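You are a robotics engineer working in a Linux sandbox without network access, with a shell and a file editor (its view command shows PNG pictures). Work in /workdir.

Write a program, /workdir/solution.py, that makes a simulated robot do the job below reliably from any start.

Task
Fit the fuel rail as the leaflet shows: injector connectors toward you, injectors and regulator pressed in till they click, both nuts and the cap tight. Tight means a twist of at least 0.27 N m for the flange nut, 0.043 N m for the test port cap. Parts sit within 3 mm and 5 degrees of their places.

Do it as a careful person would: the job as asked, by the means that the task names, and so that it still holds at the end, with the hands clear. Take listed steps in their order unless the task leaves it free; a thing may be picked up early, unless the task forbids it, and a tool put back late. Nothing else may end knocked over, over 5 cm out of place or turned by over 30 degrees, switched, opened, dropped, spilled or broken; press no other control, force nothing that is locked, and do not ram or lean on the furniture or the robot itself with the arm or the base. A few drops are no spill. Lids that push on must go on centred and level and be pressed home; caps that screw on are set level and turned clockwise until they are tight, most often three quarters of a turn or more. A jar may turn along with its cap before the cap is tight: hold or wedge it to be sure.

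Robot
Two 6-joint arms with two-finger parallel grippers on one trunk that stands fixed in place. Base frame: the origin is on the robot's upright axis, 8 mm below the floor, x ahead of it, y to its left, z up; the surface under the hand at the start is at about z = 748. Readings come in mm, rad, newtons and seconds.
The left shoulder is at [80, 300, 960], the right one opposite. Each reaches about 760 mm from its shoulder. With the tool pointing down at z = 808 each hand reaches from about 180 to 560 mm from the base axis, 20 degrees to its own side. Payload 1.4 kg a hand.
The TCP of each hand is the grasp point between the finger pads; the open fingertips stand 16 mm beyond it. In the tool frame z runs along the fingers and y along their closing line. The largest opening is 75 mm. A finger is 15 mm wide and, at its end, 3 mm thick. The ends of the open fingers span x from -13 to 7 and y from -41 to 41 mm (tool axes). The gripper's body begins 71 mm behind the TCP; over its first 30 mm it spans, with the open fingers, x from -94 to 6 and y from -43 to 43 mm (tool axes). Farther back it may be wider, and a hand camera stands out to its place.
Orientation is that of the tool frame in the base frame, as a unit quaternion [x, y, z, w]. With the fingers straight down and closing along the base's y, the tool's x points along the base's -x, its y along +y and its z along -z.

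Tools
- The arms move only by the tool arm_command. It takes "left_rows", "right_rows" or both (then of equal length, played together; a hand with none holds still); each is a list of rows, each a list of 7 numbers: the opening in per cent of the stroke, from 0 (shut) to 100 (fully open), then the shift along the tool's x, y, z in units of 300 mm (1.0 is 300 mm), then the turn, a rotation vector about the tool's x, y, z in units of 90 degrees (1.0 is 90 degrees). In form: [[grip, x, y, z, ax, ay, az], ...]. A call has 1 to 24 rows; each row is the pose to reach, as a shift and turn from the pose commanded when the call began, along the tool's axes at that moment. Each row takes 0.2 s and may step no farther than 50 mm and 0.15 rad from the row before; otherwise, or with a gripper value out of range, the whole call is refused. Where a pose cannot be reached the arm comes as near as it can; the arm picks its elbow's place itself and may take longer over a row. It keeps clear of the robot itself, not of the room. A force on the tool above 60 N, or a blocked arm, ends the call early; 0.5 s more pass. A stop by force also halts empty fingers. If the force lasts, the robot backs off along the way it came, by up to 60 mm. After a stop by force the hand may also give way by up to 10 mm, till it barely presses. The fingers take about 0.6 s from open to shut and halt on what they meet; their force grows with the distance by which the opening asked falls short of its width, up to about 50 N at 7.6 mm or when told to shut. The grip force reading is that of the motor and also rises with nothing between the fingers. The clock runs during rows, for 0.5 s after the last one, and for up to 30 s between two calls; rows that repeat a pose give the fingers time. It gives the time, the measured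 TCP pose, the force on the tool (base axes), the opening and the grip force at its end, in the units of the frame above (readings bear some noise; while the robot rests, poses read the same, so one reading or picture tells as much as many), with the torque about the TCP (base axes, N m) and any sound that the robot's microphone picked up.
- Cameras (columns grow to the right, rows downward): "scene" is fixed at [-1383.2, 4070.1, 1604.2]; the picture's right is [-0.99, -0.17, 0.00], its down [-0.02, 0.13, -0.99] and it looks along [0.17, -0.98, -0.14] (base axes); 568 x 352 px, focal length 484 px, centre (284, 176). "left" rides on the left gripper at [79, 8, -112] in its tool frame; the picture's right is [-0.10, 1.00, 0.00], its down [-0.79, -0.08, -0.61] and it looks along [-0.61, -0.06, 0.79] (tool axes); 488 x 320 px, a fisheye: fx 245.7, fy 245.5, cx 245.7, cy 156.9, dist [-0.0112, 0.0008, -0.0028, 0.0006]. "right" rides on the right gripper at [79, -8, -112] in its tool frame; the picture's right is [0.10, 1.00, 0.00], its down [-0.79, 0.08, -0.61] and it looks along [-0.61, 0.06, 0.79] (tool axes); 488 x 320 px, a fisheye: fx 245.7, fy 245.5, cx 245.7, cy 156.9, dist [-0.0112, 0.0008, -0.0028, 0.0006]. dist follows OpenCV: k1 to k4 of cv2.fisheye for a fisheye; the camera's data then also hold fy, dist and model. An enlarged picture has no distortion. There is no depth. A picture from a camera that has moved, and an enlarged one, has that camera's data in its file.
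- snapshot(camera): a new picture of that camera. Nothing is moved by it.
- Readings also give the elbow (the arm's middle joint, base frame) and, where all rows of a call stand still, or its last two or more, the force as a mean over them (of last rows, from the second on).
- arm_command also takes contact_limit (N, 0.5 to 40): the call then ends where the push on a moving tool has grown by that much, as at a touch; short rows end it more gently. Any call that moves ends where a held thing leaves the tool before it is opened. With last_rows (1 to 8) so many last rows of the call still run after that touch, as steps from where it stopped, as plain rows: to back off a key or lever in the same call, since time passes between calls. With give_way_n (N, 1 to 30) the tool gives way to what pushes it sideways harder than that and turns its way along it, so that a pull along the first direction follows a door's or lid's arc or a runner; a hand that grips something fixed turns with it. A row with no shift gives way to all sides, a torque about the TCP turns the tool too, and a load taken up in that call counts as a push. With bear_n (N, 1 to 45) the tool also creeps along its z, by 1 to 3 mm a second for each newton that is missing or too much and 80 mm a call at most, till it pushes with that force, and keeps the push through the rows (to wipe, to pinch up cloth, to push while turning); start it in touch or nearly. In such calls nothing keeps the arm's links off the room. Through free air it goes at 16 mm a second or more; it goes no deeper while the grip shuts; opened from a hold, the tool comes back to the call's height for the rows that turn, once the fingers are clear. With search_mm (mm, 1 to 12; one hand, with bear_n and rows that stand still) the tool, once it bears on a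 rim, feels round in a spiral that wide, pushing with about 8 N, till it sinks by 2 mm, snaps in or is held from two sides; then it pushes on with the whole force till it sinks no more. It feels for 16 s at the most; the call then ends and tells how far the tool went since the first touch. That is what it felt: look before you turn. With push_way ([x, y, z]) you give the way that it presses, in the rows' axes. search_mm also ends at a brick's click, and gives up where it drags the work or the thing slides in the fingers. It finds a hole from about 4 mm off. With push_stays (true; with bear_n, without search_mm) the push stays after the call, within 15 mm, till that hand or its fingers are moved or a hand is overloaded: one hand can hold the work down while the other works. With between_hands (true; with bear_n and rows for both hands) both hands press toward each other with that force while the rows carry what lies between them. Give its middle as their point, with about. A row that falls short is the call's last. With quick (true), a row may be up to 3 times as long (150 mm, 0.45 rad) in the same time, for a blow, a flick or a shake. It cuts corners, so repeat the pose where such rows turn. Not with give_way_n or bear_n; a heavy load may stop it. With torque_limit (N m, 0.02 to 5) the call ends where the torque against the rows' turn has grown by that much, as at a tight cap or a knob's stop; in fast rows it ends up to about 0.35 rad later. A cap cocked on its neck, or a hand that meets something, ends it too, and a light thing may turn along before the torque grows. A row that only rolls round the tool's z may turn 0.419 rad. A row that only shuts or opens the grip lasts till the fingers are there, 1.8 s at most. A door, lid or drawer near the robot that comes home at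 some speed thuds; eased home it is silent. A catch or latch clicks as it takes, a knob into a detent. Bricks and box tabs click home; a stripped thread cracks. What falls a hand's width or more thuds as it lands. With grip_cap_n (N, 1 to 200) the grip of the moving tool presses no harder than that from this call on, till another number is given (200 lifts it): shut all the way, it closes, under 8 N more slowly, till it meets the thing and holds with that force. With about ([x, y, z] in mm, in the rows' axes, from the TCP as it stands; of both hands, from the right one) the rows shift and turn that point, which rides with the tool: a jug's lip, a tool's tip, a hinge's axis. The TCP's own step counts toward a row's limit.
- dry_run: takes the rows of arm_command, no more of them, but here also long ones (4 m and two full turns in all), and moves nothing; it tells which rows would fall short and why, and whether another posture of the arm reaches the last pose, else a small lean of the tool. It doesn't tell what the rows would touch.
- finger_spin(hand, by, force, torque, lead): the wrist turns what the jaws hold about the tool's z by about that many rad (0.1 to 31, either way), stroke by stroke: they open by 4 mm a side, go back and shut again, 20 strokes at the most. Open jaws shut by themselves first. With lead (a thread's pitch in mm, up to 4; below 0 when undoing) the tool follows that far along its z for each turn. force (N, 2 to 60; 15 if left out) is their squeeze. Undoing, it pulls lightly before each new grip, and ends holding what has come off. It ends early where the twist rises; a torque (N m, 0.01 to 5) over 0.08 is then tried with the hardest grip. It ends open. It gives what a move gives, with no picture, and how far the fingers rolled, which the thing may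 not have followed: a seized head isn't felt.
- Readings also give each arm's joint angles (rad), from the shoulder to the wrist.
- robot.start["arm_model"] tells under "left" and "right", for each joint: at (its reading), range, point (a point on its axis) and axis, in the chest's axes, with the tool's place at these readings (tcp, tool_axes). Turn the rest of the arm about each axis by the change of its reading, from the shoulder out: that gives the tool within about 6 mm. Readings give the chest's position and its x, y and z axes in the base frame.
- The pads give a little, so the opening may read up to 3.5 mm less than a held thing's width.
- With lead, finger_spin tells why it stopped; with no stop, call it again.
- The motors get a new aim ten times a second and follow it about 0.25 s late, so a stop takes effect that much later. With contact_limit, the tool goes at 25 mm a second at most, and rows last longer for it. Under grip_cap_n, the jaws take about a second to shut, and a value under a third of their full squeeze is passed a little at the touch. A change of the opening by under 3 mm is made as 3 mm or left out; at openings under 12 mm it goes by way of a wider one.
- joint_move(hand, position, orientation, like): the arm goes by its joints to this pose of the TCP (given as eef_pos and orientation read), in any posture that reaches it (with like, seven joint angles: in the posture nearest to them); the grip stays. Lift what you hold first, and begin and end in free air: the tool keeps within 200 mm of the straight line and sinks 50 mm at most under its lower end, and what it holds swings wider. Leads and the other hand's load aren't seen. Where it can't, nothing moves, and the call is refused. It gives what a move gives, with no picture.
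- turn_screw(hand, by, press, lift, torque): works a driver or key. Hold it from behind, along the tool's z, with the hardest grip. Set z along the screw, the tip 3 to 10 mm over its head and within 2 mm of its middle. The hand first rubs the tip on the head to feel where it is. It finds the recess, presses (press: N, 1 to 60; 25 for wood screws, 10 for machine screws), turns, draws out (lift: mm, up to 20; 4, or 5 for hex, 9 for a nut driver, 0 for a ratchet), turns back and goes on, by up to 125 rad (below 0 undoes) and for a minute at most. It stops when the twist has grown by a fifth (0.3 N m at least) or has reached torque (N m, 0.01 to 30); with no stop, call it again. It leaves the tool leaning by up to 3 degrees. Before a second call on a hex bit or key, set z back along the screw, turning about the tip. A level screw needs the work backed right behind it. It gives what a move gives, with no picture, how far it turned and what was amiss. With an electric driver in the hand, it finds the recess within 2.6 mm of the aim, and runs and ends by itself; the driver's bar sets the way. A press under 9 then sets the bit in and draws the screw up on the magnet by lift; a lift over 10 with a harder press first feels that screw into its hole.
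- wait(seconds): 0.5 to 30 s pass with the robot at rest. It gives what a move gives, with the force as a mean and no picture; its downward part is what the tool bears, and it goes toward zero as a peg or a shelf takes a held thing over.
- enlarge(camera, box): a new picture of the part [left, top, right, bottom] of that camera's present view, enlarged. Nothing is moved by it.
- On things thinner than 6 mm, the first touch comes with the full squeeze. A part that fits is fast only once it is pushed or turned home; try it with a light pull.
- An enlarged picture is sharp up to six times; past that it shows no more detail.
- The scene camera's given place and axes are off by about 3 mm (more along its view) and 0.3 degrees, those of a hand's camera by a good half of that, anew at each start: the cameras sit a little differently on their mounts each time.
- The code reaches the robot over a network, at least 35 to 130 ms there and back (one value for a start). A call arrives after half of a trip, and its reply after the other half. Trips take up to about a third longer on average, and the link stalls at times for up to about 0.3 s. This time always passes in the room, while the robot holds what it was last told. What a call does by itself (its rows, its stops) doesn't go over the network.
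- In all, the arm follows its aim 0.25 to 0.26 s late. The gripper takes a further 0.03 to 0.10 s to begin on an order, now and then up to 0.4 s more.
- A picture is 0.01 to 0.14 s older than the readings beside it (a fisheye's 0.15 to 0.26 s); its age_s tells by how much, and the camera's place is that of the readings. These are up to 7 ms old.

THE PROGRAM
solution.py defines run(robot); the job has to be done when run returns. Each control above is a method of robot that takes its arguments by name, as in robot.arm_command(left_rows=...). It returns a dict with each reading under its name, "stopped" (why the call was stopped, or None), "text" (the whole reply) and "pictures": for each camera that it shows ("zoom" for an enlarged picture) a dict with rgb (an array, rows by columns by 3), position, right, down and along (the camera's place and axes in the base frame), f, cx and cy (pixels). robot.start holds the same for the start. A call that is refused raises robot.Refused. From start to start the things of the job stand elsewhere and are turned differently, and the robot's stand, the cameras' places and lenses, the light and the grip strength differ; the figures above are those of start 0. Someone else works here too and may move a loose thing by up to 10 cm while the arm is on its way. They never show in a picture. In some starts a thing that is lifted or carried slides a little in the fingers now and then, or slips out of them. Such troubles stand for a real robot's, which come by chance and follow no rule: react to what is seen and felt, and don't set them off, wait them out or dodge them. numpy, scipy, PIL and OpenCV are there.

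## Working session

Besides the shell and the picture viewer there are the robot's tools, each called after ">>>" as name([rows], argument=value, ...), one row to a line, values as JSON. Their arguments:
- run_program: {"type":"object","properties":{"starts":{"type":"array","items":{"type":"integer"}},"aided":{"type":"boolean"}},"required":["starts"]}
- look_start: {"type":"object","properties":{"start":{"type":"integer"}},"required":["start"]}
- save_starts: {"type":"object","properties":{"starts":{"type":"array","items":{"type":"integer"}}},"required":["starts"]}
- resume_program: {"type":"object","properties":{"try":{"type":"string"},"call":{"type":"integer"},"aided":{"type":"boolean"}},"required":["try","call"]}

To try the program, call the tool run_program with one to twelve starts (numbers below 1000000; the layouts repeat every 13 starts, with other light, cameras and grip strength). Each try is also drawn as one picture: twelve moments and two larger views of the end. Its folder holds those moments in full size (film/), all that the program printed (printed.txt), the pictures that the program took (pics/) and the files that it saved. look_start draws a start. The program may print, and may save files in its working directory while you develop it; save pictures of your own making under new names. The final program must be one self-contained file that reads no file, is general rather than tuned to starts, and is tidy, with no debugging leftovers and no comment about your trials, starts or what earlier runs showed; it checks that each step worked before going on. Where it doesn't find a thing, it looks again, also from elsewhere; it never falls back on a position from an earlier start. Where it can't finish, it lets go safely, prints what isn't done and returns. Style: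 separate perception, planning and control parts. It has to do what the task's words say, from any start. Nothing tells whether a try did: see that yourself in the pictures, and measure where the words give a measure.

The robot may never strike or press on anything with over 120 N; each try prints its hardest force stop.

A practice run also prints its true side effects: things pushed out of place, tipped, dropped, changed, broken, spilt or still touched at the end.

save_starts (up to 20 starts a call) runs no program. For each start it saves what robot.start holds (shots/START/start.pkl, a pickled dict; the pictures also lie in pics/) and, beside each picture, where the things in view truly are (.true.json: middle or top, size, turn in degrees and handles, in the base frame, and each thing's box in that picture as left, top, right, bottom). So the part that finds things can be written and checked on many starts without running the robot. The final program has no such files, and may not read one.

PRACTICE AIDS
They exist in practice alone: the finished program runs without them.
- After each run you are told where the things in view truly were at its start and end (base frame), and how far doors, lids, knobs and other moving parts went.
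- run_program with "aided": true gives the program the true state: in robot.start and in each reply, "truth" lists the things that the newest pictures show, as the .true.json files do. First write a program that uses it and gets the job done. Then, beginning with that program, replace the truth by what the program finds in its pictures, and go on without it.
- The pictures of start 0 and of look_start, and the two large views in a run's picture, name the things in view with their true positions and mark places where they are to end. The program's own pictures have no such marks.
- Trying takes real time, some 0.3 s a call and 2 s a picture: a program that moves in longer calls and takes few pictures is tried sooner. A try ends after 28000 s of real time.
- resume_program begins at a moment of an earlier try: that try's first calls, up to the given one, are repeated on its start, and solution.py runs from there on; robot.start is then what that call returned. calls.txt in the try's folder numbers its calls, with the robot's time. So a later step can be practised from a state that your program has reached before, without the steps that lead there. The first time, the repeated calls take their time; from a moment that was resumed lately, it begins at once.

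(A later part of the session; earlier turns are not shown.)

```bash
cd /workdir && cat src/k_handling.py
```

```text
SQUEEZE = {'seal': 200, 'injector': 200, 'spacer': 35, 'rail': 200, 'nut': 35, 'cap': 12, 'regulator': 200,
           'driver': 200}
CLICKING = ('injector', 'regulator')
SEAL_PINCH, MOST_SAG = 1.5, 66.0
LEADS, THREAD_LENGTHS = {'nut': 1.25, 'cap': 0.8}, {'nut': 8.8, 'cap': 2.4}
TWISTS = {'nut': 1.5 * 0.27, 'cap': 2 * 0.043}
CRANK_SQUEEZES = {'nut': (8, 200), 'cap': (14, 20)}    # to run down and to tighten


class Load:
    """A part in a hand: its pose in the tool frame, its width there, and whether it cannot swivel."""

    def __init__(self, part, frame, width, firm):
        self.part, self.frame, self.width, self.firm = part, frame, width, firm
        self.setbacks = 0

    @property
    def middle(self):
        return self.part.at(self.frame).middle


class Observer(Station):
    """Measures things in close pictures."""

    @staticmethod
    def outline(thing):
        """Points that frame a thing for an enlarged picture."""
        balls = thing.balls()
        return (balls[:, None, :3] + balls[:, None, 3:] * np.vstack([np.eye(3), -np.eye(3)])).reshape(-1, 3)

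    def see(self, thing, pictures, focus, doubt):
        """The pose of a thing, held or not, in close pictures; None if it doesn't show there."""
        guess, others = thing, self.world.solids(thing)
        for arm in self.arms.values():
            if arm.load and arm.load.part is thing:
                guess, others = arm.held, others + [arm.hand]
            elif arm.load:
                others = self.world.solids(thing, arm.load.part) + [arm.hand, arm.held]
        fit = measure(guess, pictures, focus, doubt, others)
        if fit.match < 0.66:
            wider = measure(guess, pictures, focus, 9 * doubt, others, restarts=20)
            dbg('   wider %.2f %.2f' % (fit.match, wider.match))  #dev
            fit = wider if wider.match > fit.match + 0.1 else fit
        dbg('   see', 'held' if guess is not thing else '', thing.kind, 'm %.2f n %d' % (fit.match, fit.count), carry(fit.thing.frame @ inverse(guess.frame), focus) - focus, difference(fit.thing.frame, guess.frame)[3:] / DEG)  #dev
        for picture in pictures: note('measure', picture=picture, thing=guess, fit=fit.thing, others=others, focus=focus, doubt=doubt, match=fit.match, held=guess is not thing)  #dev
        least = 0.35 if thing.kind == 'seal' and guess is not thing else 0.52
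        return fit.thing.frame if likeness(fit, pictures, others) > least and fit.count > 20 else None

    def register(self, arm, thing, pictures, focus, doubt, most=np.inf):
        """Corrects where the arm and its pictures are believed to be, from a known thing in them.

        Returns the pose of the thing as it is seen to be turned about the focus.
        """
        frame = self.see(thing, pictures, focus, doubt)
        shift = None if frame is None else focus - carry(frame @ inverse(thing.frame), focus)
        if shift is None or length(shift) > most:
            raise Setback(f'the {thing.kind} is not where it was')
        arm.model.local = arm.model.local + shift
        for picture in pictures:
            picture.repose(thing.frame @ inverse(frame) @ picture.camera)
        return shifted(frame, shift)

    def anchor(self, arm, part, spot):
        """With the arm registered to a loose part: corrects the places of both by the big things near a spot."""
        def shift_both(shift):
            part.frame, arm.model.local = shifted(part.frame, shift), arm.model.local + shift

        if length(arm.model.local) > 7:
            shift_both(-arm.model.local)
        near = [thing for thing in self.world.solids(part) if thing.size.max() > 200 and thing.distance(spot[None])[0] < 45
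                and thing.place[2] + thing.size[2] > part.middle[2] - 1]
        for thing in near:
            frame = self.see(thing, [arm.look(spot[None], 100)], spot, spread(3, 0.3))
            shift = ORIGIN if frame is None else carry(frame @ inverse(thing.frame), spot) - spot
            if thing is near[0]:
                shift_both(-shift)
            else:
                thing.frame = shifted(thing.frame, shift * [1, 1, 0])
        shift_both(self.world.rested(part).place - part.place)

    def check_load(self, arm, pictures, shift, turn_deg, spin_deg):
        """Finds how the part sits in the hand."""
        part = arm.load.part
        doubt = spread((shift, 0.25, shift), (turn_deg / 3, turn_deg, turn_deg / 3), axes_of(arm.tool))
        doubt += spread(0, (0, 0, spin_deg * (part.kind in ('injector', 'nut'))), axes_of(arm.held.frame))
        if part.kind == 'seal' and len(pictures) == 1:
            doubt = spread((shift, shift, 0.1), 0.5, axes_of(pictures[0].camera))
        frame = self.see(part, pictures, carry(arm.tool, PAD_MIDDLE), doubt)
        if frame is None and arm.width > 5 and part.kind not in LONG:
            fit, merit = pose_part(part.kind, arm.held.middle, pictures, part.scale, self.world.solids(part))
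            dbg('   in hand anew %.2f' % merit)  #dev
            frame = fit.thing.frame if merit > 0.6 else None
        if frame is None and part.kind != 'seal':
            raise Setback(f'the {part.kind} is not in the hand as it was taken')
        if frame is None or part.at(frame).distance(carry(arm.tool, [FRONT_CORNER, BACK_CORNER, PAD_DEEP])).min() > 3.5:
            raise LostGrip(f'the {part.kind} is no longer between the fingers')
        arm.load.frame = inverse(arm.tool) @ frame

    def range_load(self, arm, pictures):
        """Corrects the arm along its own line of sight by where its load shows in pictures from aside."""
        held = arm.held
        doubt = spread((0.4, 0.4, 3), 0.4, swing(Z, unit(held.middle - place_of(arm.camera))))
        fit = measure(held, pictures, held.middle, doubt, self.world.solids(arm.load.part) + [arm.hand], restarts=6)
        dbg('   ranged m %.2f n %d' % (fit.match, fit.count), fit.thing.middle - held.middle)  #dev
        if fit.match > 0.5 and fit.count > 20:
            arm.model.local = arm.model.local + fit.thing.middle - held.middle

    def review(self, arm, part, host, doubt):
        """Measures, against its host, how a part sits that the arm has just let go of."""
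        pictures = [arm.look(np.vstack([self.outline(part), part.place + ring_points(18, [-18, 0], 6)]), 5)]
        wide = [arm.look(part.place[None], 85)] if part.kind == 'nut' else []
        self.register(arm, host, pictures + wide, part.place, spread(0.8, 0.25))
        frame = self.see(part, pictures, part.place, doubt)
        if frame is None:
            raise Setback(f'the {part.kind} is not where it was put')
        part.frame = frame

    def view_part(self, part, earlier=()):
        top = self.outline(part)[:, 2].max() + 2
        return self.view(part.middle * [1, 1, 0] + ring_points(0.2 * part.size.max(), [top], 6), (220, 280, 340), earlier)

    def register_host(self, arm, berth):
        self.register(arm, berth.host, [arm.look(berth.mouth[None], 85)], berth.mouth, spread(2.5, 0.3))

    def find_anew(self, part, *spots):
        """Looks for a part at the spots, then round about; it is struck off if it isn't found."""
        self.world.things.remove(part)
        found = next(filter(None, (self.inspect(part.kind, spot) for spot in spots)), None) or self.seek(part.kind, part.middle)
        if found:
            part.frame = found.frame
            self.world.things.append(part)

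    def relocate(self, part):
        """Makes sure that a part is where it is believed to be, or else finds out where it has got to."""
        try:
            arm = self.view_part(part)
            part.frame = self.register(arm, part, [arm.look(self.outline(part), 20)], part.middle, spread(4, 4))
            self.anchor(arm, part, part.middle)
        except Setback:
            self.find_anew(part, *[part.middle] * (part.kind not in LONG))

    def mouths(self, arm, berth):
        """The points at which the load will meet its host."""
        if arm.load.part.kind == 'rail':
            return self.world.manifold.point([(STUD_X, y, STUD_TOP) for y in STUD_Y])
        return berth.mouth[None]

    def post_viewers(self, arm, berth):
        """The arms whose cameras see the load over its berth; the free one is brought to look from aside."""
        mouths, viewers = self.mouths(arm, berth), []
        for viewer in (arm, self.other(arm)):
            try:
                if viewer is not arm:
                    points = np.vstack([mouth + ring_points(15, (1, 9), 5) for mouth in mouths])
                    self.view(points, (230, 300, 380, 470), [arm.camera], 0.4 * len(mouths), [viewer])
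                self.register(viewer, berth.host, [viewer.look(mouths, 85)], berth.mouth, spread(2.5, 0.3))
                viewers.append(viewer)
            except Setback as setback:
                dbg('  no view', viewer.side, setback)  #dev
                continue
        return viewers

    def sight(self, arm, berth, viewers, spin_deg=2):
        """Finds where the load is against the mouth of its berth."""
        mouths, seen = self.mouths(arm, berth), []
        scenes = [np.vstack([self.outline(arm.held), berth.mouth + ring_points(20, [-20, 0], 6)])]
        scenes += [mouth + ring_points(30, [-45, 5], 6) for mouth in mouths if len(mouths) > 1]
        for viewer in viewers:
            pictures = [viewer.look(scene, 4) for scene in scenes[:1 if viewer is arm else None]]
            with suppress(Setback):
                self.register(viewer, berth.host, pictures, berth.mouth, spread(0.6, 0.2), 3.5)
                seen += pictures
        if not seen:
            raise Setback(f'the place of the {arm.load.part.kind} is not to be seen')
        squeezed = arm.load.part.kind == 'seal' and len(seen) == 2
        self.check_load(arm, seen[:1] if squeezed else seen, 1.5, 3, spin_deg)
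        if squeezed:
            self.range_load(arm, seen[1:])
        dbg('  sight', arm.held.place - berth.mouth, truly(arm.robot, arm.load.part.kind, arm.held.middle))  #dev


class Handler(Observer):
    """Takes parts up and sets them down, guided by the hands' cameras."""

    def __init__(self, robot):
        super().__init__(robot)
        self.clicked, self.slips = set(), Counter()

    def go_to(self, arm, tool, opening=FULL_OPENING):
        q, margin = arm.model.solve(shifted(tool, arm.model.local))
        if margin < 0.02:
            raise Setback(f'the {arm.side} arm cannot reach there')
        self.go(arm, q, opening)

    @staticmethod
    def home_in(arm, goal, point=ORIGIN, tolerance=1.2):
        for _ in range(3):
            arm.glide(goal, point=point)
            if length(arm.shortfall(point)) < tolerance:
                break

    def plan(self, part, goals, arm=None):
        """The first hop of the best way for a part, which the arm may be holding, to one of the berths."""
        held = arm and (arm.side, inverse(arm.load.frame), arm.load.width, arm.load.firm)
        cost, hops = plan_hops(self.world, self.calibration.models, part, goals, held)
        dbg(' plan', part.kind, '%.2f' % cost, desc(part, hops))  #dev
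        if not hops:
            raise NoGrip(f'there is no way to bring the {part.kind} to its place')
        return hops[0]

    def has_room(self, arm, part, hop):
        tool = part.frame @ hop.take_grip
        q, margins = arm.model.solve(np.stack([tool, opened(tool, (hop.take_opening - hop.width) / 2)]))
        balls = arm_balls(arm.model, q, hand_balls([hop.width, hop.take_opening]))
        dbg('  room %.1f' % self.world.clearance(balls, self.world.without(part), 9).min(), margins.min(), arm.model.local)  #dev
        return margins.min() > 0.02 and self.world.clearance(balls, self.world.without(part), 3).min() > -0.8

    def grasp(self, part, hop):
        """Shuts a hand on the part and returns its arm; None if the part turns out to lie so that there's no room."""
        arm, grip, width, opening = self.arms[hop.side], hop.take_grip, hop.width, hop.take_opening

        def goal(back):
            return opened(part.frame @ grip, (opening - width) / 2) @ pose(-back * Z)

        upright = axis_of(part.frame)[2] > 0.99 and part.kind not in ('injector', 'driver')
        turn = (0.3, 0.3, 6 if part.kind == 'nut' else 1) if upright else (2, 2, 3)
        self.go_to(arm, part.frame @ grip @ pose(-BACK_OFF * Z), opening)
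        for back, slack in ((16, 4), (0, 1)):
            pinch = carry(part.frame @ grip, PAD_MIDDLE)
            part.frame = self.register(arm, part, [arm.look(self.outline(part), 2 + 2 * slack)], pinch, spread(slack, turn))
            if back:
                self.anchor(arm, part, pinch)
                if not self.has_room(arm, part, hop):
                    return None
            self.home_in(arm, goal(back), tolerance=1.3 + back)
        if length(arm.shortfall()) > 4.5:
            raise Setback(f'the fingers meet something beside the {part.kind}')
        dbg('  at grip', arm.shortfall(), arm.force)  #dev
        arm.relax()
        rows = arm.line(arm.tool @ inverse(goal(0)) @ part.frame @ grip, 3)
        shut = width - SEAL_PINCH - 0.6 * min(self.slips[part], 4) if part.kind == 'seal' else 0
        arm.play(np.vstack([rows, rows[-1], rows[-1]]), np.r_[np.linspace(opening, width + 2, len(rows) + 1)[1:-1], [shut] * 3],
                 free=False, grip_cap_n=SQUEEZE[part.kind])
        if arm.width > width:
            arm.grip(shut)
        dbg('  gripped', arm.width, round(width, 1), arm.shortfall(), arm.force)  #dev
        askew = length(difference(grip, hop.held_grip)[3:])
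        if not -5 < arm.width - width < 3 + 2 * (part.kind == 'nut') + 20 * askew:
            raise Setback(f'the {part.kind} is not between the fingers')
        miss = inverse(arm.tool) @ part.frame @ grip
        arm.load = Load(part, pose(-miss[1, 3] * Y) @ miss @ inverse(hop.held_grip), width, hop.firm)
        return arm

    def twist(self, arm, berth):
        """Turns the load where it stands to its pose in the berth; False if the hand has no room for that."""
        viewers = self.post_viewers(arm, berth)
        for _ in range(4):
            self.sight(arm, berth, viewers, 6)
            goal = self.aim(arm, pose(arm.held.place, axes_of(berth.frame)))
            if length(difference(goal, arm.tool)[3:]) < 1.2 * DEG:
                break
            arm.relax()
            try:
                rows = arm.line(goal, 25, place_of(arm.load.frame))
            except Setback:
                return False
            if Router(self.world, arm.model, self.bystanders(arm), hand_balls(arm.width)).gaps(rows).min() < 1:
                return False
            arm.play(np.vstack([rows, rows[-1]]), free=False)
            dbg('  twisted', len(rows), difference(arm.held.frame, berth.frame) * U6)  #dev
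        return True

    def lift(self, arm, hop, goals):
        """Lifts the load; returns the hop, or another one if the part has shifted in the fingers."""
        arm.glide(shifted(arm.tool, 24 * Z), pace=5)
        self.check_load(arm, [arm.look(self.outline(arm.held))], 1.5, 3, 5)
        strayed = difference(inverse(arm.load.frame), hop.held_grip)
        if length(strayed[:3]) > 4 or length(strayed[3:]) > 8 * DEG:
            return self.plan(arm.load.part, goals, arm)
        return hop

    def deliver(self, part, *goals):
        """Moves a part, by as many hops as it takes, until it is held in the mouth of one of the berths."""
        for _ in range(10):
            arm = self.holder()
            hop = self.plan(part, goals, arm)
            if arm:
                self.set_down(arm, hop)
            elif not (arm := self.grasp(part, hop)):
                continue
            elif part in self.clicked or not (part.kind in CLICKING and hop.berth.holds(part) and self.twist(arm, hop.berth)):
                hop = self.lift(arm, hop, goals)
                self.clicked.discard(part)
                self.set_down(arm, hop)
            if hop.berth in goals:
                return arm, hop
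            self.leave(arm, hop)
        raise Setback(f'the {part.kind} cannot be taken as its place needs it')

    def leave(self, arm, hop):
        """Lowers the load into the hop's berth and lets go of it."""
        part, berth = arm.load.part, hop.berth
        self.lower(arm, berth, -1.5)
        if berth.host and arm.shortfall()[2] < -6:
            self.wiggle(arm)
        self.let_go(arm, hop.put_opening)
        if berth.host:
            part.frame = pose(place_of(berth.frame), axes_of(part.frame))
            self.review(arm, part, berth.host, spread((0.5, 0.5, 3), (2, 2, 8)))
        else:
            part.frame = self.world.rested(part).frame

    @staticmethod
    def aim(arm, goal, like=None):
        """The tool pose that has the load at the goal; a round part is turned about as in the like pose."""
        if arm.load.part.kind in ROUND:
            held = axes_of((arm.intended_tool if like is None else like) @ arm.load.frame)
            goal = pose(place_of(goal), swing(held[:, 2], axis_of(goal)) @ held)
        return goal @ inverse(arm.load.frame)

    def set_down(self, arm, hop):
        berth = hop.berth
        self.go_to(arm, shifted(self.aim(arm, berth.frame, berth.frame @ hop.put_grip), (berth.depth + HOVER) * Z))
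        if berth.host:
            self.enter(arm, berth)
        else:
            arm.glide(self.aim(arm, shifted(berth.frame, 5 * Z)))

    def enter(self, arm, berth):
        """Brings the load, from above, some way into the mouth of a berth."""
        def move(height, pace):
            arm.glide(self.aim(arm, shifted(berth.frame, (berth.depth + height) * Z + aside)), None, pace,
                      place_of(arm.load.frame), height > 0)
            dbg('  at', height, arm.held.place - berth.mouth, difference(arm.tool, self.aim(arm, berth.frame))[3:] / DEG, arm.force)  #dev
            return (berth.mouth - arm.held.place)[2]

        def astray():
            tips = carry(inverse(arm.tool), self.mouths(arm, berth))
            miss = carry(arm.tool, tips) - carry(self.aim(arm, berth.frame), tips)
            return length(miss[:, :2]).max() > 1.5 or axis_of(arm.held.frame)[2] < np.cos(1.5 * DEG)

        inside, aside = 0 if arm.load.part.kind in THREADED else min(7.0, berth.depth + 1), ORIGIN
        viewers = self.post_viewers(arm, berth)
        move(6, 8)
        for aside in np.vstack([ORIGIN, ORIGIN, ORIGIN, ring_points(1.3, [0], 4)]):
            self.sight(arm, berth, viewers)
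            if astray():
                move(4, 5)
            if move(-3.5, 3) > min(1.5, inside - 3) and (inside < 5 or move(-inside, 3) > inside - 3.5):
                return
            arm.glide(shifted(arm.tool, 5 * Z), pace=4)
        raise Setback(f'the {arm.load.part.kind} does not go in')

    @staticmethod
    def lower(arm, berth, height):
        """Goes straight down until the load is at that height over its pose in the berth, or rests."""
        arm.glide(shifted(arm.tool, (place_of(berth.frame) - arm.held.place + height)[2] * Z), pace=4, free=False)
        dbg('  lowered', arm.held.place - place_of(berth.frame), arm.force)  #dev

    @staticmethod
    def bear_down(arm, point, forces):
        """Pushes down by a point of the tool, harder and harder, until a snap is heard; tells whether it was."""
        heard = 'snap' in arm.text
        for force in np.unique(np.minimum(forces, MOST_SAG / arm.kinematics.sag(arm.q))):
            if not heard:
                arm.push([-force * Z], point)
                heard = 'snap' in arm.text
                dbg('  press %.0f' % force, difference(arm.tool @ pose(point), arm.intended_tool @ pose(point)) * U6, arm.force, arm.width)  #dev
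        arm.push([ORIGIN], point)
        return heard or 'snap' in arm.text

    def press(self, arm, seat, forces):
        """Pushes the load down to its seat; tells whether it snapped."""
        self.lower(arm, seat, 0)
        return self.bear_down(arm, np.array(PAD_MIDDLE), forces)

    @staticmethod
    def wiggle(arm):
        """Pushes the load lightly down and toward all sides, so that it finds the middle of its hole."""
        arm.push([*ring_points(2.5, [-1.5, -3], 8), -6 * Z, -6 * Z, ORIGIN], place_of(arm.load.frame))

    def tamp(self, part, spot, opening, forces, bias=ORIGIN):
        """Presses on a spot of a part with the fingertips, biased square to their closing line; returns the arm."""
        options = [(*press_stance(self.world, arm.model, arm.q, spot, opening, self.world.without(part)), arm)
                   for arm in self.arms.values()]
        cost, tool, tip, arm = min(options, key=lambda option: option[0])
        if not np.isfinite(cost):
            raise Setback(f'no hand can press on the {part.kind}')
        dbg(' tamp', arm.side, cost, tip, arm.kinematics.sag(arm.model.solve(tool)[0]))  #dev
        tool = shifted(tool, bias - dot(bias, axis_of(tool, 1)) * axis_of(tool, 1))
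        self.go_to(arm, shifted(tool, 8 * Z) @ pose(-18 * Z), opening)
        self.register(arm, self.world.manifold, [arm.look(spot[None], 85)], spot, spread(2.5, 0.3))
        self.home_in(arm, shifted(tool, 7 * Z), tip, 2)
        with suppress(Setback):
            self.register(arm, self.world.manifold, [arm.look(spot[None], margin) for margin in (30, 85)], spot, spread(1, 0.25), 4)
        arm.glide(tool, pace=3, free=False)
        self.bear_down(arm, tip, forces)
        arm.glide(shifted(tool, 6 * Z) @ pose(-25 * Z))
        return arm

    def let_go(self, arm, opening):
        self.park(self.other(arm))
        arm.load.part.frame = arm.held.frame
        gap, arm.load = (opening - arm.load.width) / 2, None
        arm.relax()
        rows = np.vstack([arm.intended, arm.line(opened(arm.tool, gap), 2)])
        arm.play(np.vstack([rows, rows[-1]]), np.r_[np.linspace(arm.width + 4, opening, len(rows)), opening], free=False)
        self.retreat(arm)

    def put_aside(self, arm):
        """Lays the load on a free spot, however it sits in the hand."""
        opening = arm.load.width + 12
        tool = unloading_stance(self.world, arm.model, arm.load.part, arm.load.frame, opening)
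        if tool is None:
            raise Setback(f'there is no place to lay the {arm.load.part.kind} down')
        self.go_to(arm, shifted(tool, HOVER * Z))
        arm.glide(tool, pace=3, free=False)
        self.let_go(arm, opening)

    def shove(self, driver, berth, part):
        """Takes the driver from its berth, unless it is in hand, and gives a part one push with it."""
        arm = self.holder()
        if not arm:
            if not (arm := self.grasp(driver, self.plan(driver, [berth]))):
                return
            arm.glide(shifted(arm.tool, (berth.depth + HOVER) * Z), pace=5)
        self.check_load(arm, [arm.look(self.outline(arm.held))], 1.5, 2, 0)
        push = plan_shove(self.world, self.calibration.models, arm.side, driver, arm.load.frame, part)
        if not push:
            raise Setback(f'the {part.kind} cannot be pushed')
        dbg(' shove', self.world.manifold.local(part.middle), push.shift, '%.1f' % push.merit, push.outcome, truly(arm.robot, 'driver', arm.held.middle))  #dev
        self.go_to(arm, self.aim(arm, push.stops[0]))
        with suppress(Setback):
            self.register(arm, self.world.manifold, [arm.look(push.floor[None], 130)], push.floor, spread(2.5, 0.3), 9)
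        for stop in push.stops[[1, 3, 4]]:
            arm.glide(self.aim(arm, stop), pace=6, point=place_of(arm.load.frame))
            dbg('  nose', self.world.manifold.local(arm.held.place), arm.shortfall(place_of(arm.load.frame)), arm.force)  #dev
        part.frame = shifted(part.frame, 0.8 * push.outcome)
        self.find_anew(part)
        if part in self.world.things:
            self.relocate(part)

    @staticmethod
    def retreat(arm):
        """Draws an open hand back along its fingers, as far as the arm can."""
        for back in (BACK_OFF, 25, 12):
            with suppress(Setback):
                return arm.glide(arm.tool @ pose(-back * Z))


class Fastener(Handler):
    """Screws parts on with the fingers, stroke by stroke, with the hand swinging round the thread."""

    def swing(self, arm, crank, part, start, end, pace=45.0):
        """Turns the part clockwise; returns the twist (N m) that the arm feels about the thread at the end."""
        rows = arm.rows(crank.tools(part.place, np.linspace(start, end, 17), LEADS[part.kind] * part.scale), pace)
        with suppress(LostGrip):
            arm.play(np.vstack([rows, rows[-1]]), free=False)
        return arm.torque[2] + np.cross(place_of(arm.tool) - part.place, arm.force)[2] / 1000

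    def start_thread(self, part, seat):
        """Sets a part level on its thread and gives it a first turn."""
        arm, hop = self.deliver(part, seat)
        self.park(self.other(arm))
        part.frame = frame = shifted(seat.frame, THREAD_LENGTHS[part.kind] * part.scale * Z)
        crank = Crank(self.world, arm.model, part, seat, shifted(self.aim(arm, frame), -part.place))
        arm.glide(crank.tools(part.place), pace=3, free=False)
        self.swing(arm, crank, part, 0, crank.span, 30)
        self.let_go(arm, hop.put_opening)
        part.frame = frame

    def tighten(self, arm, crank, part, idle):
        """One stroke in short steps; True once the twist is well over what is asked for."""
        angle, twists, enough = 0.0, [0.0, 0.0], TWISTS[part.kind]
        while angle < crank.span and min(twists[-2:]) < enough and arm.width > 5:
            step = min(np.interp(twists[-1], (0.1, 0.4), (20, 4)) * DEG, crank.span - angle)
            twists.append(self.swing(arm, crank, part, angle, angle + step, 25) - idle)
            angle += step
        dbg('  twists', np.array(twists[2:]), 'idle %.2f' % idle, arm.width)  #dev
        return min(twists[-2:]) >= enough

    def swing_back(self, arm, crank, part, seat):
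        """Opens and returns for the next stroke; the part's height is measured or, where it is hidden, reckoned."""
        arm.relax()
        turned = -difference(arm.tool, crank.tools(part.place))[5]
        rows = arm.rows(crank.tools(part.place, np.linspace(turned, 0, 17)), 48)
        arm.play(np.vstack([arm.intended, arm.intended, rows, rows[-1]]), crank.opening)
        sunk = min(turned / (2 * np.pi) * LEADS[part.kind] * part.scale, (part.place - place_of(seat.frame))[2])
        part.frame = shifted(part.frame, -sunk * Z)
        with suppress(Setback):
            self.review(arm, part, seat.host, spread((0.05, 0.05, 0.8), (0.1, 0.1, 30)))

    def run_down(self, arm, crank, part, seat):
        """Makes strokes until the part is felt to be tight, or the pads have long slipped on a cap that is down."""
        lead = LEADS[part.kind] * part.scale
        per_turn = int(np.ceil(2 * np.pi / crank.span - 0.01))
        heights, idles, stalls = [], [0.1], 0
        for _ in range(12 * per_turn):
            heights.append((part.place - place_of(seat.frame))[2])
            stalls = (stalls + 1) * (len(heights) > per_turn and heights[-1 - per_turn] - heights[-1] < 0.3 * lead)
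            if stalls > per_turn and part.kind == 'cap' and heights[-1] < 1.5:
                return
            if stalls > per_turn and heights[-1] > 1.5:
                break
            firm = stalls > 0 or part.kind == 'nut' and heights[-1] < 1.3
            self.home_in(arm, crank.tools(part.place), np.array(PAD_TIP))
            arm.shut(CRANK_SQUEEZES[part.kind][int(firm)], crank.opening - 10)
            if not firm:
                idles.append(self.swing(arm, crank, part, 0, crank.span))
            elif self.tighten(arm, crank, part, np.percentile(idles, 40)):
                return
            dbg('  stroke h %.2f T %.2f' % (heights[-1], idles[-1]), arm.width, arm.shortfall(), truly(arm.robot, part.kind, part.at(seat.frame).middle))  #dev
            self.swing_back(arm, crank, part, seat)
        raise Setback(f'the {part.kind} does not run down its thread')

    def screw_on(self, part, seat):
        if not seat.holds(part):
            self.start_thread(part, seat)
        crank, arm = max(((Crank(self.world, arm.model, part, seat), arm) for arm in self.arms.values()),
                         key=lambda option: option[0].merit)
        dbg(' crank', arm.side, crank.span / DEG, angle_between(axis_of(crank.grip), -Z) / DEG)  #dev
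        if not crank.span:
            raise Setback(f'no hand can turn the {part.kind}')
        self.go_to(arm, crank.tools(part.place) @ pose(-BACK_OFF / 2 * Z), crank.opening)
        self.register_host(arm, seat)
        part.frame = pose(np.r_[seat.mouth[:2], part.place[2]])
        with suppress(Setback):
            self.review(arm, part, seat.host, spread((0.3, 0.3, 1.5), (0.1, 0.1, 30)))
        self.run_down(arm, crank, part, seat)
        arm.relax()
        arm.play([arm.intended] * 3, crank.opening)
        self.retreat(arm)
        return arm
```

```bash
cd /workdir && cat src/h_grasping.py
```

```text
# Points of the pad, in the tool frame, that may be laid on a part's axis.
FRONT_CORNER, PAD_TIP, BACK_CORNER = (3.3, 0, 12.5), (1, 0, 12.5), (-2.8, 0, 12.3)
PAD_MIDDLE, PAD_DEEP = (0, 0, 10), (-2, 0, 5)
BACK_OFF, HOVER = 40.0, 14.0
STICK_TILT = 25 * DEG    # of the hand to the driver, for reaching over the manifold
SIDE_GAPS = (9.0, 6.0, 3.5)
ROUND = ('seal', 'spacer', 'nut', 'cap', 'regulator')
THREADED, LONG = ('nut', 'cap'), ('rail', 'driver')


def pinches(kind):
    """Rows of place, axes (y along the closing line), width, pad points, greatest tilt and cost."""
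    level, edge = np.eye(3), (FRONT_CORNER, PAD_TIP, BACK_CORNER)
    return {
        'seal': [(9.0 * Z, level, 23.8, None, 50, 0)],
        'nut': [(7.8 * Z, level, 14.0, None, 50, 0)],
        'cap': [(12 * Z, level, 14.4, None, 90, 0)],
        'spacer': [(18 * Z, level, 19.0, None, 90, 0)],
        'regulator': [(35.8 * Z, level, 34.2, None, 100, 0), (27.5 * Z, level, 39.6, (PAD_MIDDLE, PAD_DEEP), 150, 0.3),
                      (5.5 * Z, level, 12.8, edge, 180, 0.8)],
        'injector': [(z * Z, level, 22.4, (FRONT_CORNER, PAD_MIDDLE, BACK_CORNER), 165, cost)
                     for z, cost in ((25, 0.15), (31, 0.05), (40, 0), (51, 0.1))]
        + [((-8.65, 0, 47.8), rot(2, np.pi / 2), 39.7, (PAD_MIDDLE, PAD_DEEP), 100, 0.1),
           (72 * Z, level, 15.6, (PAD_TIP,), 90, 2.5), (11 * Z, level, 12.8, edge, 180, 0.6),
           ((-21, 0, 47.8), rot(0, np.pi / 2), 13.8, edge, 180, 0.5), ((-21, 0, 47.8), level, 17.0, edge, 180, 0.3)],
        'rail': [((0, y, 24.5), rot(2, np.pi / 2), 21.5, (PAD_MIDDLE if 30 < abs(y) < 60 else PAD_DEEP,), 70, abs(y) / 70)
                 for y in (-62, -45, -28, -15, 0, 15, 28, 45, 62)]
        + [((0, y, 24.5), rot(1, lean * DEG) @ rot(2, np.pi / 2), 24.3, (PAD_MIDDLE,), 70, 0.95)
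           for y in (-20, 0, 20) for lean in (-45, 45)],
        'driver': [(115 * Z, rot(2, flat * np.pi / 3), 26.8, (PAD_MIDDLE,), 50, 0) for flat in range(3)],
    }[kind]


def tilted_grip(place, axes, pad, tilt, turns):
    """Tool poses that lay a pad point on a place, tilted about the closing line and turned about z."""
    pad = (1 + 3.3 * np.clip(np.sin(tilt), -1, 0.7), 0, 12.5) if pad is None else pad
    return pose(place, axes @ rot(2, turns) @ rot(1, np.pi - tilt)) @ pose(-np.array(pad))


class Grips:
    """The ways to hold a part: poses of the tool in its frame, [way, turn about a round part's axis]."""

    TURNS = np.arange(0, 360, 15) * DEG

    def __init__(self, tools, widths, costs):
        self.tools, self.widths, self.costs = np.array(tools), np.array(widths), np.array(costs)

    @staticmethod
    @lru_cache(maxsize=None)
    def of(kind, scale):
        part, rows = make(kind, np.eye(4), scale), []
        for place, axes, width, pads, most, cost in pinches(kind):
            turns = Grips.TURNS if length(place[:2]) == 0 and kind not in LONG else np.array([0, np.pi])
            fingers = hand_balls(width * scale + np.array([3, 12, 21])).reshape(-1, 4)
            for tilt in np.arange(-most, most + 1, 15 if most > 100 else 10 if most > 50 else 5) * DEG:
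                for pad in pads or [None]:
                    tools = tilted_grip(scale * np.array(place), axes, pad, tilt, turns)
                    balls = placed(tools, fingers)
                    gaps = (part.distance(balls[..., :3].reshape(-1, 3)).reshape(len(tools), -1) - fingers[:, 3]).min(axis=1)
                    fault = cost + 0.15 * (pad in (FRONT_CORNER, BACK_CORNER)) + (kind == 'driver') * abs(tilt - STICK_TILT)
                    ways = [tools][:int(gaps.min() > 1.3)] if kind in ROUND else tools[gaps > 1.3, None]
                    rows += [(way, width * scale, fault) for way in ways]
        return Grips(*zip(*rows))

    def with_held(self, tool, width, firm):
        """These ways and, as the last one, that in which the part is being held."""
        way = pose(axes=rot(2, Grips.TURNS[:self.tools.shape[1]])) @ tool
        return Grips([*self.tools, way], [*self.widths, width], [*self.costs, 0 if firm else 1])


def padded_hand(opening):
    """The bulk of the hand, with more to spare the farther from the fingertips."""
    balls = hand_balls(opening)
    balls[..., 3] += 0.045 * (16 - balls[..., 2])
    return balls


def reach_cost(margin):
    return np.where(margin < JOINT_MARGIN, np.inf, 4 * np.maximum(0.2 - margin, 0))


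def opened(tools, gap):
    """The poses for fingers that stand off by gap: drawn back so that the lower one keeps its height."""
    back = gap * np.minimum(np.abs(tools[..., 2, 1]) / np.maximum(-tools[..., 2, 2], 0.1), 1.2)
    return tools @ pose(-np.multiply.outer(back, Z))


def rate_stances(world, model, tools, widths, things, lift):
    """The cost of each tool pose, with its way in along the fingers and its way up, and its best opening."""
    def room_at(stops, rows, opening):
        room = np.full(len(rows), 6.0)
        for stop in stops:
            free = room > 0
            balls = arm_balls(model, model.solve(stop[rows[free]])[0], padded_hand(opening[free]))
            room[free] = np.minimum(room[free], world.clearance(balls, things, 6))
        return room

    backed, lifted = tools @ pose(-BACK_OFF * Z), shifted(tools, lift * Z)
    base = reach_cost(model.solve(np.stack([tools, backed, lifted]))[1].min(axis=0))
    rows = np.flatnonzero(np.isfinite(base) & (place_of(backed)[:, 0] > 200))
    shut = room_at([tools, shifted(tools, lift / 2 * Z), lifted], rows, widths[rows])
    rows, shut = rows[shut > 0.3], shut[shut > 0.3]
    costs, openings = np.full(len(tools), np.inf), np.zeros(len(tools))
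    for gap, squeeze in zip(SIDE_GAPS, (0, 0.15, 0.5)):
        stops = [opened(tools, gap), tools @ pose(-BACK_OFF / 2 * Z), backed]
        room = np.minimum(shut, room_at(stops, rows, widths[rows] + 2 * gap))
        cost = base[rows] + squeeze + np.where(room > 0.3, 0.3 * np.maximum(3 - room, 0), np.inf)
        better = cost < costs[rows]
        costs[rows[better]], openings[rows[better]] = cost[better], widths[rows[better]] + 2 * gap
        again = room < np.minimum(shut, 3)
        rows, shut = rows[again], shut[again]
    return costs, openings


def evolve(merit, low, high, rounds=6):
    """The best row of parameters between the bounds that a random search finds, with its merit."""
    random, span = np.random.default_rng(0), np.subtract(high, low)
    rows = random.uniform(low, high, (12000, len(span)))
    for size in 0.06 * 0.7 ** np.arange(rounds):
        best = rows[np.argsort(-merit(rows))[:20]]
        rows = np.clip(np.vstack([best, random.normal(np.repeat(best, 25, axis=0), size * span)]), low, high)
    merits = merit(rows)
    return rows[merits.argmax()], merits.max()


class Snatch:
    """The best use of one pinch on a part in a narrow place; the fingers may come in askew and turn the part."""

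    def __init__(self, world, model, part, pinch):
        self.world, self.model, self.part = world, model, part
        self.place, self.axes, width, _, most, self.cost = pinch
        self.width = width * part.scale
        row, self.merit = evolve(self._merits, (-3, -np.pi, -most * DEG, -2.8, 10, -0.6, 3),
                                 (3, np.pi, most * DEG, 3.3, 15, 0.6, 12))
        (self.take_grip,), (self.held_grip,) = self._grips(row[None])
        self.opening = self.width + 2 * row[-1]

    def _grips(self, rows):
        along, turn, tilt, pad_x, pad_z, skew, _ = rows.T
        turn = turn if length(self.place[:2]) == 0 else np.pi * (turn > 0)
        frames = pose(self.part.scale * (self.place + np.outer(along, Z)), self.axes @ rot(2, turn))
        hands = pose(axes=rot(1, np.pi - tilt)) @ pose(-np.outer(pad_x, X) - np.outer(pad_z, Z))
        return frames @ pose(axes=rot(0, skew)) @ hands, frames @ hands

    def _own_gap(self, tools, openings):
        balls = placed(tools, hand_balls(openings)[..., :-len(BODY_BALLS), :])
        return (self.part.distance(balls[..., :3].reshape(-1, 3), 20).reshape(balls.shape[:2]) - balls[..., 3]).min(axis=1)

    def _merits(self, rows):
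        takes, holds = (self.part.frame @ grips for grips in self._grips(rows))
        stops = np.stack([opened(takes, rows[:, -1]), takes @ pose(-BACK_OFF / 2 * Z), takes, shifted(takes, 24 * Z),
                          takes @ pose(-BACK_OFF * Z)])
        q, margins = self.model.solve(stops)
        merits = margins.min(axis=0) - 1000
        fair = np.flatnonzero((margins.min(axis=0) > 0.8 * JOINT_MARGIN) & (axis_of(takes)[:, 2] < 0))[:900]
        if len(fair):
            *_, pad_z, skew, gap = rows[fair].T
            openings = self.width + 2 * np.outer((1, 1, 0, 0), gap)
            balls = arm_balls(self.model, q[:4, fair], padded_hand(openings))
            room = self.world.clearance(balls, self.world.without(self.part), 3).min(axis=0)
            astride = self._own_gap(stops[0, fair], openings[0])
            lack = np.minimum([room, astride - 2, self._own_gap(holds[fair], self.width + 3) - 1], 0).sum(axis=0)
            merits[fair] = (0.6 * room + 0.3 * np.minimum(astride, 4) - 4 * skew ** 2 - 0.2 * np.maximum(pad_z - 12.5, 0)
                            - self.cost + 8 * lack)
        return merits


def press_stance(world, model, start, spot, opening, things):
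    """The cost, the tool pose and the point of the tool for pressing down on a spot with the fingertips."""
    tilts = np.arange(-30, 61, 10) * DEG
    tips = np.repeat([(1 + 5 * np.sign(tilt), 0, 16) for tilt in tilts], 24, axis=0)
    tools = np.concatenate([tilted_grip(spot, np.eye(3), tip, tilt, np.arange(24) * np.pi / 12)
                            for tilt, tip in zip(tilts, tips[::24])])
    q, margins = model.solve(np.stack([tools, shifted(tools, 10 * Z), tools @ pose(-BACK_OFF * Z)]))
    room = world.clearance(arm_balls(model, q, padded_hand(opening)), things, 8).min(axis=0)
    costs = (reach_cost(margins.min(axis=0)) + np.where(room > 1, 0.1 * (8 - room), np.inf)
             + 0.5 * model.kinematics.sag(q[0]) + travel_length(start, q[0]) / 2000)
    return costs.min(), tools[costs.argmin()], tips[costs.argmin()]


class Crank:
    """A hand's swing about an upright thread: the tool's first pose from the part's foot, and the clockwise span."""

    ANGLES = np.arange(48) * 7.5 * DEG

    def __init__(self, world, model, part, seat, held=None):
        """Begins with the held grip, if one is given; else with the grip that allows the widest swing."""
        self.opening = pinches(part.kind)[0][2] * part.scale + 13
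        grips = Grips.of(part.kind, round(part.scale, 3)).tools[:, :1] if held is None else held[None, None]
        tools = pose(axes=rot(2, -self.ANGLES)) @ grips
        stops = [shifted(tools, place_of(seat.frame)), shifted(tools, part.place),
                 shifted(tools, part.place) @ pose(-BACK_OFF / 2 * Z)]
        q, margins = model.solve(np.stack(stops))
        room = world.clearance(arm_balls(model, q, padded_hand(self.opening)), world.without(part), 4).min(axis=0)
        ease = np.minimum((margins.min(axis=0) - JOINT_MARGIN) / 0.15, room / 4)
        ease = np.minimum.accumulate([np.roll(ease, -steps, axis=1) for steps in range(17)], axis=0)
        spans = self.ANGLES[(ease[1:] > 0).sum(axis=0)]
        merits = spans + 0.3 * np.clip(ease[[0, 8]], 0, 1).mean(axis=0) - 0.5 * axis_of(tools)[..., 2]
        best = np.unravel_index(merits.argmax() if held is None else 0, merits.shape)
        self.grip, self.span, self.merit = tools[best], spans[best], merits[best]

    def tools(self, foot, angles=0.0, lead=0.0):
        """The tool's poses at these angles, going down by lead for each turn."""
        return pose(foot - np.multiply.outer(angles * lead / (2 * np.pi), Z), rot(2, -angles)) @ self.grip


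def lying_injector(side):
    """The pose of an injector that lies on one side with its middle over the origin."""
    return pose((-40, 0, 11.2), rot(1, np.pi / 2) @ rot(2, side * 95.5 * DEG))


def flat_spots(world, part, radius):
    """Free, level places between and on the things."""
    others, spots = world.without(part), level_grid((260, -600), (620, 600), 12, 0)
    spots = world.ground(spots[world.over_table(spots)])
    rims = world.ground((spots[:, None] + ring_points(radius, [0], 8)).reshape(-1, 3)).reshape(len(spots), 8, 3)
    spots = spots[(np.abs(rims[..., 2] - spots[:, 2:]).max(axis=1) < 1.5) & (world.manifold.distance(spots) > 3)]
    room = np.min([thing.distance(spots + 30 * Z, 100) for thing in others if 'block' not in thing.kind], axis=0)
    for block in world.of_kind('seal block', 'parts block'):
        bumps = [thing.place for thing in load_of(block)]
        holes = block.point(INJECTOR_HOLES if block.kind == 'seal block' else [REGULATOR_HOLE])
        room = np.minimum(room, length(spots[:, None] - np.vstack([bumps, holes] if radius < 30 else bumps)).min(axis=1) + 8)
    spots, room = spots[room > radius + 18], room[room > radius + 18]
    return spots[summits(spots, np.minimum(room, radius + 50) / 150 + 3 - length(spots[:, :2] - (360, 0)) / 300, 85, 12)]


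class Berth:
    """A pose at which a part may be set down, at a fee; it goes by depth into or onto its host."""

    def __init__(self, frame, fee=0.0, host=None, depth=0.0):
        self.frame, self.fee, self.host, self.depth = frame, fee, host, depth

    @property
    def mouth(self):
        return place_of(self.frame) + self.depth * Z

    def holds(self, part):
        """Whether the part is in this berth, however far it is turned or pushed home."""
        offset = part.place - place_of(self.frame)
        return self.depth > 0 and length(offset[:2]) < 5 and -5 < offset[2] < self.depth and axis_of(part.frame)[2] > 0.94


def stations(world, part, seat):
    """Berths at which a part may be put down to be taken up anew."""
    scale, yaws = world.scale, pose(axes=rot(2, np.arange(12) * np.pi / 6))

    def lying(rests, fee):
        return [Berth(pose(spot) @ yaw @ pose(scale * place_of(rest), axes_of(rest)), fee)
                for spot in flat_spots(world, part, 34) for rest in rests for yaw in yaws]

    def empty(place):
        return all(length((thing.place - place)[:2]) > 25 for thing in world.of_kind(part.kind) if thing is not part)

    if part.kind == 'injector':
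        holes = [(block, block.point(hole - NOZZLE * Z), 0.9) for block in world.of_kind('seal block')
                 for hole in INJECTOR_HOLES]
        holes += [(world.manifold, place, 0.4 if length(place - place_of(seat.frame)) > 5 else -0.4)
                  for place in world.manifold.point(SEATS['injector'])]
        return lying([lying_injector(side) for side in (-1, 1)], 0.1) + [
            Berth(pose(place) @ yaw, fee, host, seat.depth) for host, place, fee in holes if empty(place) for yaw in yaws]
    if part.kind == 'regulator':
        return lying([pose((-27.5, 0, 19.8), rot(1, np.pi / 2))], 1.0) + [
            Berth(pose(block.point(REGULATOR_HOLE - SPIGOT * Z)), 0.3, block, seat.depth)
            for block in world.of_kind('parts block')]
    if part.kind == 'rail':
        rails = [part.at(shifted(part.frame, shift) @ pose(axes=rot(2, turn * DEG)))
                 for shift in level_grid((-90, -40), (60, 40), 30, 0) for turn in (0, 170, 180, 190)]
        return [Berth(rail.frame, 0.5) for rail in rails if world.over_table(rail.point(np.outer(BOSS_Y, Y))).all()
                and min(thing.distance(rail.balls()[:, :3]).min() for thing in world.without(part)) > 18][::3]
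    return [Berth(pose(spot) @ yaw, 0.1) for spot in flat_spots(world, part, 15) for yaw in yaws[:1 + (part.kind == 'nut')]]


class Hop:
    """One arm takes a part up in one grip and sets it down at a berth."""

    def __init__(self, side, width, firm, take, put, berth):
        self.side, self.width, self.firm, self.berth = side, width, firm, berth
        (self.take_grip, self.take_opening), (self.put_grip, self.put_opening) = take, put
        self.held_grip = self.take_grip


class Relay:
    """Finds the cheapest chain of hops that brings a part to one of some berths, the goals.

    Costs are first guessed from reach alone, and worked out only for the places of the best chain.
    """

    def __init__(self, world, models, part, goals, held=None):
        """held: the side, the tool's pose in the part's frame, the width and firmness, if the part is in a hand."""
        self.world, self.models, self.part, self.goals = world, models, part, goals
        self.grips = Grips.of(part.kind, round(part.scale, 3))
        if held:
            self.grips = self.grips.with_held(*held[1:])
        self.berths, self.rated = [], {}
        self.costs = {side: np.zeros((0, len(self.grips.costs))) for side in models}
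        self._add([Berth(part.frame, depth=10), *goals])
        for side in models if held else ():
            self.costs[side][0], self.rated[side, 0] = np.inf, np.zeros((2, len(self.grips.costs)), int)
            self.costs[side][0, -1] = 0 if side == held[0] else np.inf

    def _guess(self, side, frame):
        tools = frame @ self.grips.tools
        costs = np.full(tools.shape[:2], np.inf)
        fair = (axis_of(tools)[..., 2] < 0.1) & (length(place_of(tools) - self.models[side].kinematics.base) < 790)
        fair[fair] = (placed(tools[fair], BODY_BALLS) @ [0, 0, 1, -1]).min(axis=-1) > self.world.table + 5
        tilt = angle_between(axis_of(tools[fair]), -Z)
        costs[fair] = (reach_cost(self.models[side].solve(tools[fair])[1]) + 0.3 * tilt ** 2
                       + 0.6 * np.abs(axis_of(tools[fair], 1)[:, 2]))
        return costs

    def _add(self, berths):
        self.berths += berths
        for side, costs in self.costs.items():
            self.costs[side] = np.vstack([costs] + [self._guess(side, berth.frame).min(axis=1) for berth in berths])

    def _rate(self, side, place):
        frame, model = self.berths[place].frame, self.models[side]
        costs = self._guess(side, frame)
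        openings = np.zeros(costs.shape)
        ways, turns = np.nonzero(np.isfinite(costs))
        tools = frame @ self.grips.tools[ways, turns]
        exact, openings[ways, turns] = rate_stances(self.world, model, tools, self.grips.widths[ways],
                                                    self.world.without(self.part), self.berths[place].depth + HOVER)
        q, margins = model.solve(tools)
        pressed = place == 1 and self.part.kind in ('injector', 'regulator')
        costs[ways, turns] += exact - reach_cost(margins) + 0.2 * pressed * model.kinematics.sag(q)
        if self.part.kind == 'nut' and place == 0:
            costs[:, np.arange(len(Grips.TURNS)) % 4 > 0] = np.inf
        if self.part.kind in THREADED and place == 1:
            stroke = np.cumprod([np.roll(costs, turns, axis=1) < 1.5 for turns in range(1, 9)], axis=0)
            costs += np.tensordot([0.6, 0.4, 0.3, 0.2, 0.05, 0.05, 0.05, 0.05], 1 - stroke, 1)
        best = costs.argmin(axis=1)
        self.costs[side][place] = costs.min(axis=1)
        self.rated[side, place] = best, openings[np.arange(len(best)), best]

    def _chain(self):
        """The cheapest chain by the present costs, as rows of side, way, place and next place."""
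        fees = np.array([berth.fee for berth in self.berths])
        to_go = np.full(len(fees), np.inf)
        to_go[1:1 + len(self.goals)] = 0
        steps = {}
        for _ in range(5):
            for side, costs in self.costs.items():
                onward = costs + (to_go + fees)[:, None]
                onward[0] = np.inf
                goals = onward.argmin(axis=0)
                total = 1 + costs + onward.min(axis=0) + self.grips.costs
                ways, least = total.argmin(axis=1), total.min(axis=1)
                for place in np.flatnonzero(least < to_go):
                    to_go[place], steps[place] = least[place], (side, ways[place], place, goals[ways[place]])
        chain = [steps[0]] if 0 in steps else []
        while chain and chain[-1][3] in steps:
            chain.append(steps[chain[-1][3]])
        return to_go[0], chain

    def _search(self):
        while True:
            cost, chain = self._chain()
            unrated = [(side, place) for side, _, *places in chain for place in places if (side, place) not in self.rated]
            if not unrated:
                return cost, chain
            self._rate(*min(unrated, key=lambda pair: pair[1]))

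    def _stance(self, side, way, place):
        turns, openings = self.rated[side, place]
        return self.grips.tools[way, turns[way]], openings[way]

    def taking_cost(self):
        for side in self.models:
            self._rate(side, 0)
        return min((costs[0] + self.grips.costs).min() for costs in self.costs.values())

    def plan(self, good_enough=2.2):
        """The cost and the hops; none if there is no chain."""
        cost, chain = self._search()
        if cost > good_enough and len(self.goals) == 1 and self.part.kind != 'driver':
            self._add(stations(self.world, self.part, self.berths[1]))
            cost, chain = self._search()
        return cost, [Hop(side, self.grips.widths[way], self.grips.costs[way] < 1, self._stance(side, way, place),
                          self._stance(side, way, goal), self.berths[goal])
                      for side, way, place, goal in chain]


def plan_hops(world, models, part, goals, held=None):
    """The cost and the hops of the best chain; it begins with a snatch where no common grip will do."""
    cost, hops = Relay(world, models, part, goals, held).plan()
    if held or part.kind in LONG or hops and hops[0].firm:
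        return cost, hops
    snatches = [(side, Snatch(world, model, part, pinch)) for side, model in models.items() for pinch in pinches(part.kind)
                if length(part.middle - model.kinematics.base) < 800]
    for side, snatch in sorted(snatches, key=lambda option: -option[1].merit)[:4]:
        dbg('  snatch', side, '%.1f w%.0f' % (snatch.merit, snatch.width / part.scale), length(difference(snatch.take_grip, snatch.held_grip)[3:]) // DEG)  #dev
        if snatch.merit > (0 if hops else -2.5):
            held = side, snatch.held_grip, snatch.width, snatch.cost < 1
            snatched = Relay(world, models, part, goals, held).plan()
            for first in snatched[1][:1]:
                first.take_grip, first.take_opening = snatch.take_grip, snatch.opening
                return snatched
    return cost, hops


def pointing(azimuth, tilt, roll):
    """The axes of a tool that is tilted from straight down toward an azimuth."""
    return rot(2, azimuth) @ rot(1, np.pi - tilt) @ rot(2, roll)


def unloading_stance(world, model, part, frame, opening):
    """A tool pose that has a part, held at that frame, as low as can be over a free spot; None if there is none."""
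    spots, held = flat_spots(world, part, 34), part.at(frame)
    balls = np.vstack([padded_hand(opening), held.balls()])

    def stances(rows):
        tools = pose(axes=pointing(*rows.T[1:])) @ pose(-held.middle)
        heights = 2 - (placed(tools, balls) @ [0, 0, 1, -1]).min(axis=-1)
        return shifted(tools, spots[rows[:, 0].astype(int)] + np.outer(heights, Z)), heights

    def merits(rows):
        tools, heights = stances(rows)
        q, margins = model.solve(np.stack([tools, shifted(tools, HOVER * Z), tools @ pose(-BACK_OFF * Z)]))
        fair = margins.min(axis=0) > JOINT_MARGIN
        fair[fair] = world.clearance(arm_balls(model, q[:, fair], balls), world.without(part), 3).min(axis=0) > 1
        return 1000 * fair - heights

    row, merit = evolve(merits, (0, -2, 0, -2), (len(spots) - 0.01, 2, 1.4, 2)) if len(spots) else (None, 0)
    return stances(row[None])[0][0] if merit > 0 else None


def ways_out(world, models, part):
    """Some short, straight shifts after which a hand can take a part that isn't one of the world's things."""
    middle, shifts = world.ground(part.middle[None])[0] + 3 * Z, np.arange(0, 401, 10)[:, None, None] * ring_points(1, [0], 72)
    gaps = np.min([thing.distance(middle + shifts.reshape(-1, 3)) for thing in world.solids()], axis=0).reshape(-1, 72)
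    free = (np.minimum.accumulate(gaps) > np.clip(gaps[0] - 3, 1, 16)) & (gaps > 26)
    shifts = shifts[free & ((middle + shifts)[..., 0] > 300) & (length(shifts) > 15)]
    shifts = shifts[summits(shifts, 500 - length(shifts), 24, 90)]
    easy = np.array([Relay(world, models, part.at(shifted(part.frame, shift)), []).taking_cost() < 2 for shift in shifts])
    return shifts[summits(shifts, easy * (500 - length(shifts)), 70, 5)]


class Shove:
    """The best straight push by the nose of the held driver that takes a part some way along a shift."""

    def __init__(self, world, model, frame, part, shift):
        """frame is the driver's pose in the tool frame; the world holds neither the driver nor the part."""
        self.world, self.model, self.part, self.shift = world, model, part, shift
        centre = np.average(part.balls()[:, :3], axis=0, weights=part.balls()[:, 3] ** 3)
        self.floor, self.travel = world.ground(centre[None])[0], np.clip(length(shift) + 12, 30, 65)
        heights = np.arange(DRIVER_NOSE / 2, 110, 8)
        radii = np.interp(heights, (12, 24, 55, 63), (DRIVER_NOSE, 11, 11, 21))
        self.stick = placed(frame, world.scale * (np.outer(heights, [0, 0, 1, 0]) + np.outer(radii, [0, 0, 0, 1])))
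        row, self.merit = evolve(self._merits, (-1.7, 0, -2.1, -0.7, -12, 20, 3.5), (1.7, 1.4, 2.1, 0.7, 12, 65, 11), 9)
        self.stops = self._tools(row[None])[:, 0] @ frame
        self.outcome = self.travel * unit(place_of(self.stops[3] - self.stops[1]))

    def _tools(self, rows):
        """Tool poses above the start, at the start, halfway, at the end and above it."""
        swerve, aside, back, height = rows.T[3:, :, None]
        way = rot(2, swerve[:, 0]) @ unit(self.shift)
        start = self.floor + aside * np.cross(Z, way) - back * way + (height + self.stick[0, 3]) * Z
        run = (self.travel + 7) * way
        noses = np.stack([start + 36 * Z, start, start + run / 2, start + run, start + run - 8 * way + 36 * Z])
        return shifted(pose(axes=pointing(*rows.T[:3])) @ pose(-self.stick[0, :3]), noses)

    def _merits(self, rows):
        tools = self._tools(rows)
        q, margins = self.model.solve(tools)
        merits = margins.min(axis=0) - 1000
        fair = np.flatnonzero(margins.min(axis=0) > JOINT_MARGIN)[:900]
        if len(fair):
            swerve, aside, back, height = rows[fair].T[3:]
            balls = arm_balls(self.model, q[:, fair], np.vstack([padded_hand(27) + [0, 0, 0, 4], self.stick]))
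            room = self.world.clearance(balls, self.world.without(), 4).min(axis=0)
            gap = self.world.clearance(placed(tools[:2, fair], self.stick) + [0, 0, 9, 0], [
                self.part.at(shifted(self.part.frame, 9 * Z))], 7).min(axis=0)
            merits[fair] = (room + 0.5 * gap + 8 * np.minimum([room - 1, gap - 3], 0).sum(axis=0) - 3 * swerve ** 2
                            - 0.2 * np.abs(aside) - 0.04 * back - 0.25 * height - reach_cost(margins[:, fair].min(axis=0)))
        return merits


def plan_shove(world, models, side, driver, frame, part):
    """The first push of the shortest way out that the driver, held at that frame, can follow to its end; or None."""
    world, options = copy(world), []
    world.things = world.without(part, driver)[1:]
    for shift in ways_out(world, models, part):
        rest = min(length(shift), 35) * unit(shift)
        first, last = (Shove(world, models[side], frame, part.at(shifted(part.frame, shift - way)), way) for way in (shift, rest))
        dbg('  way', shift, '%.1f %.1f' % (first.merit, last.merit))  #dev
        if first.merit > -3:
            options.append((min(first.merit, 0) + np.clip(last.merit - 2.5, -8, 0) - length(shift) / 80, first))
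        if first.merit > 0 and last.merit > 2.5:
            break
    return max(options, key=lambda option: option[0])[1] if options else None
```

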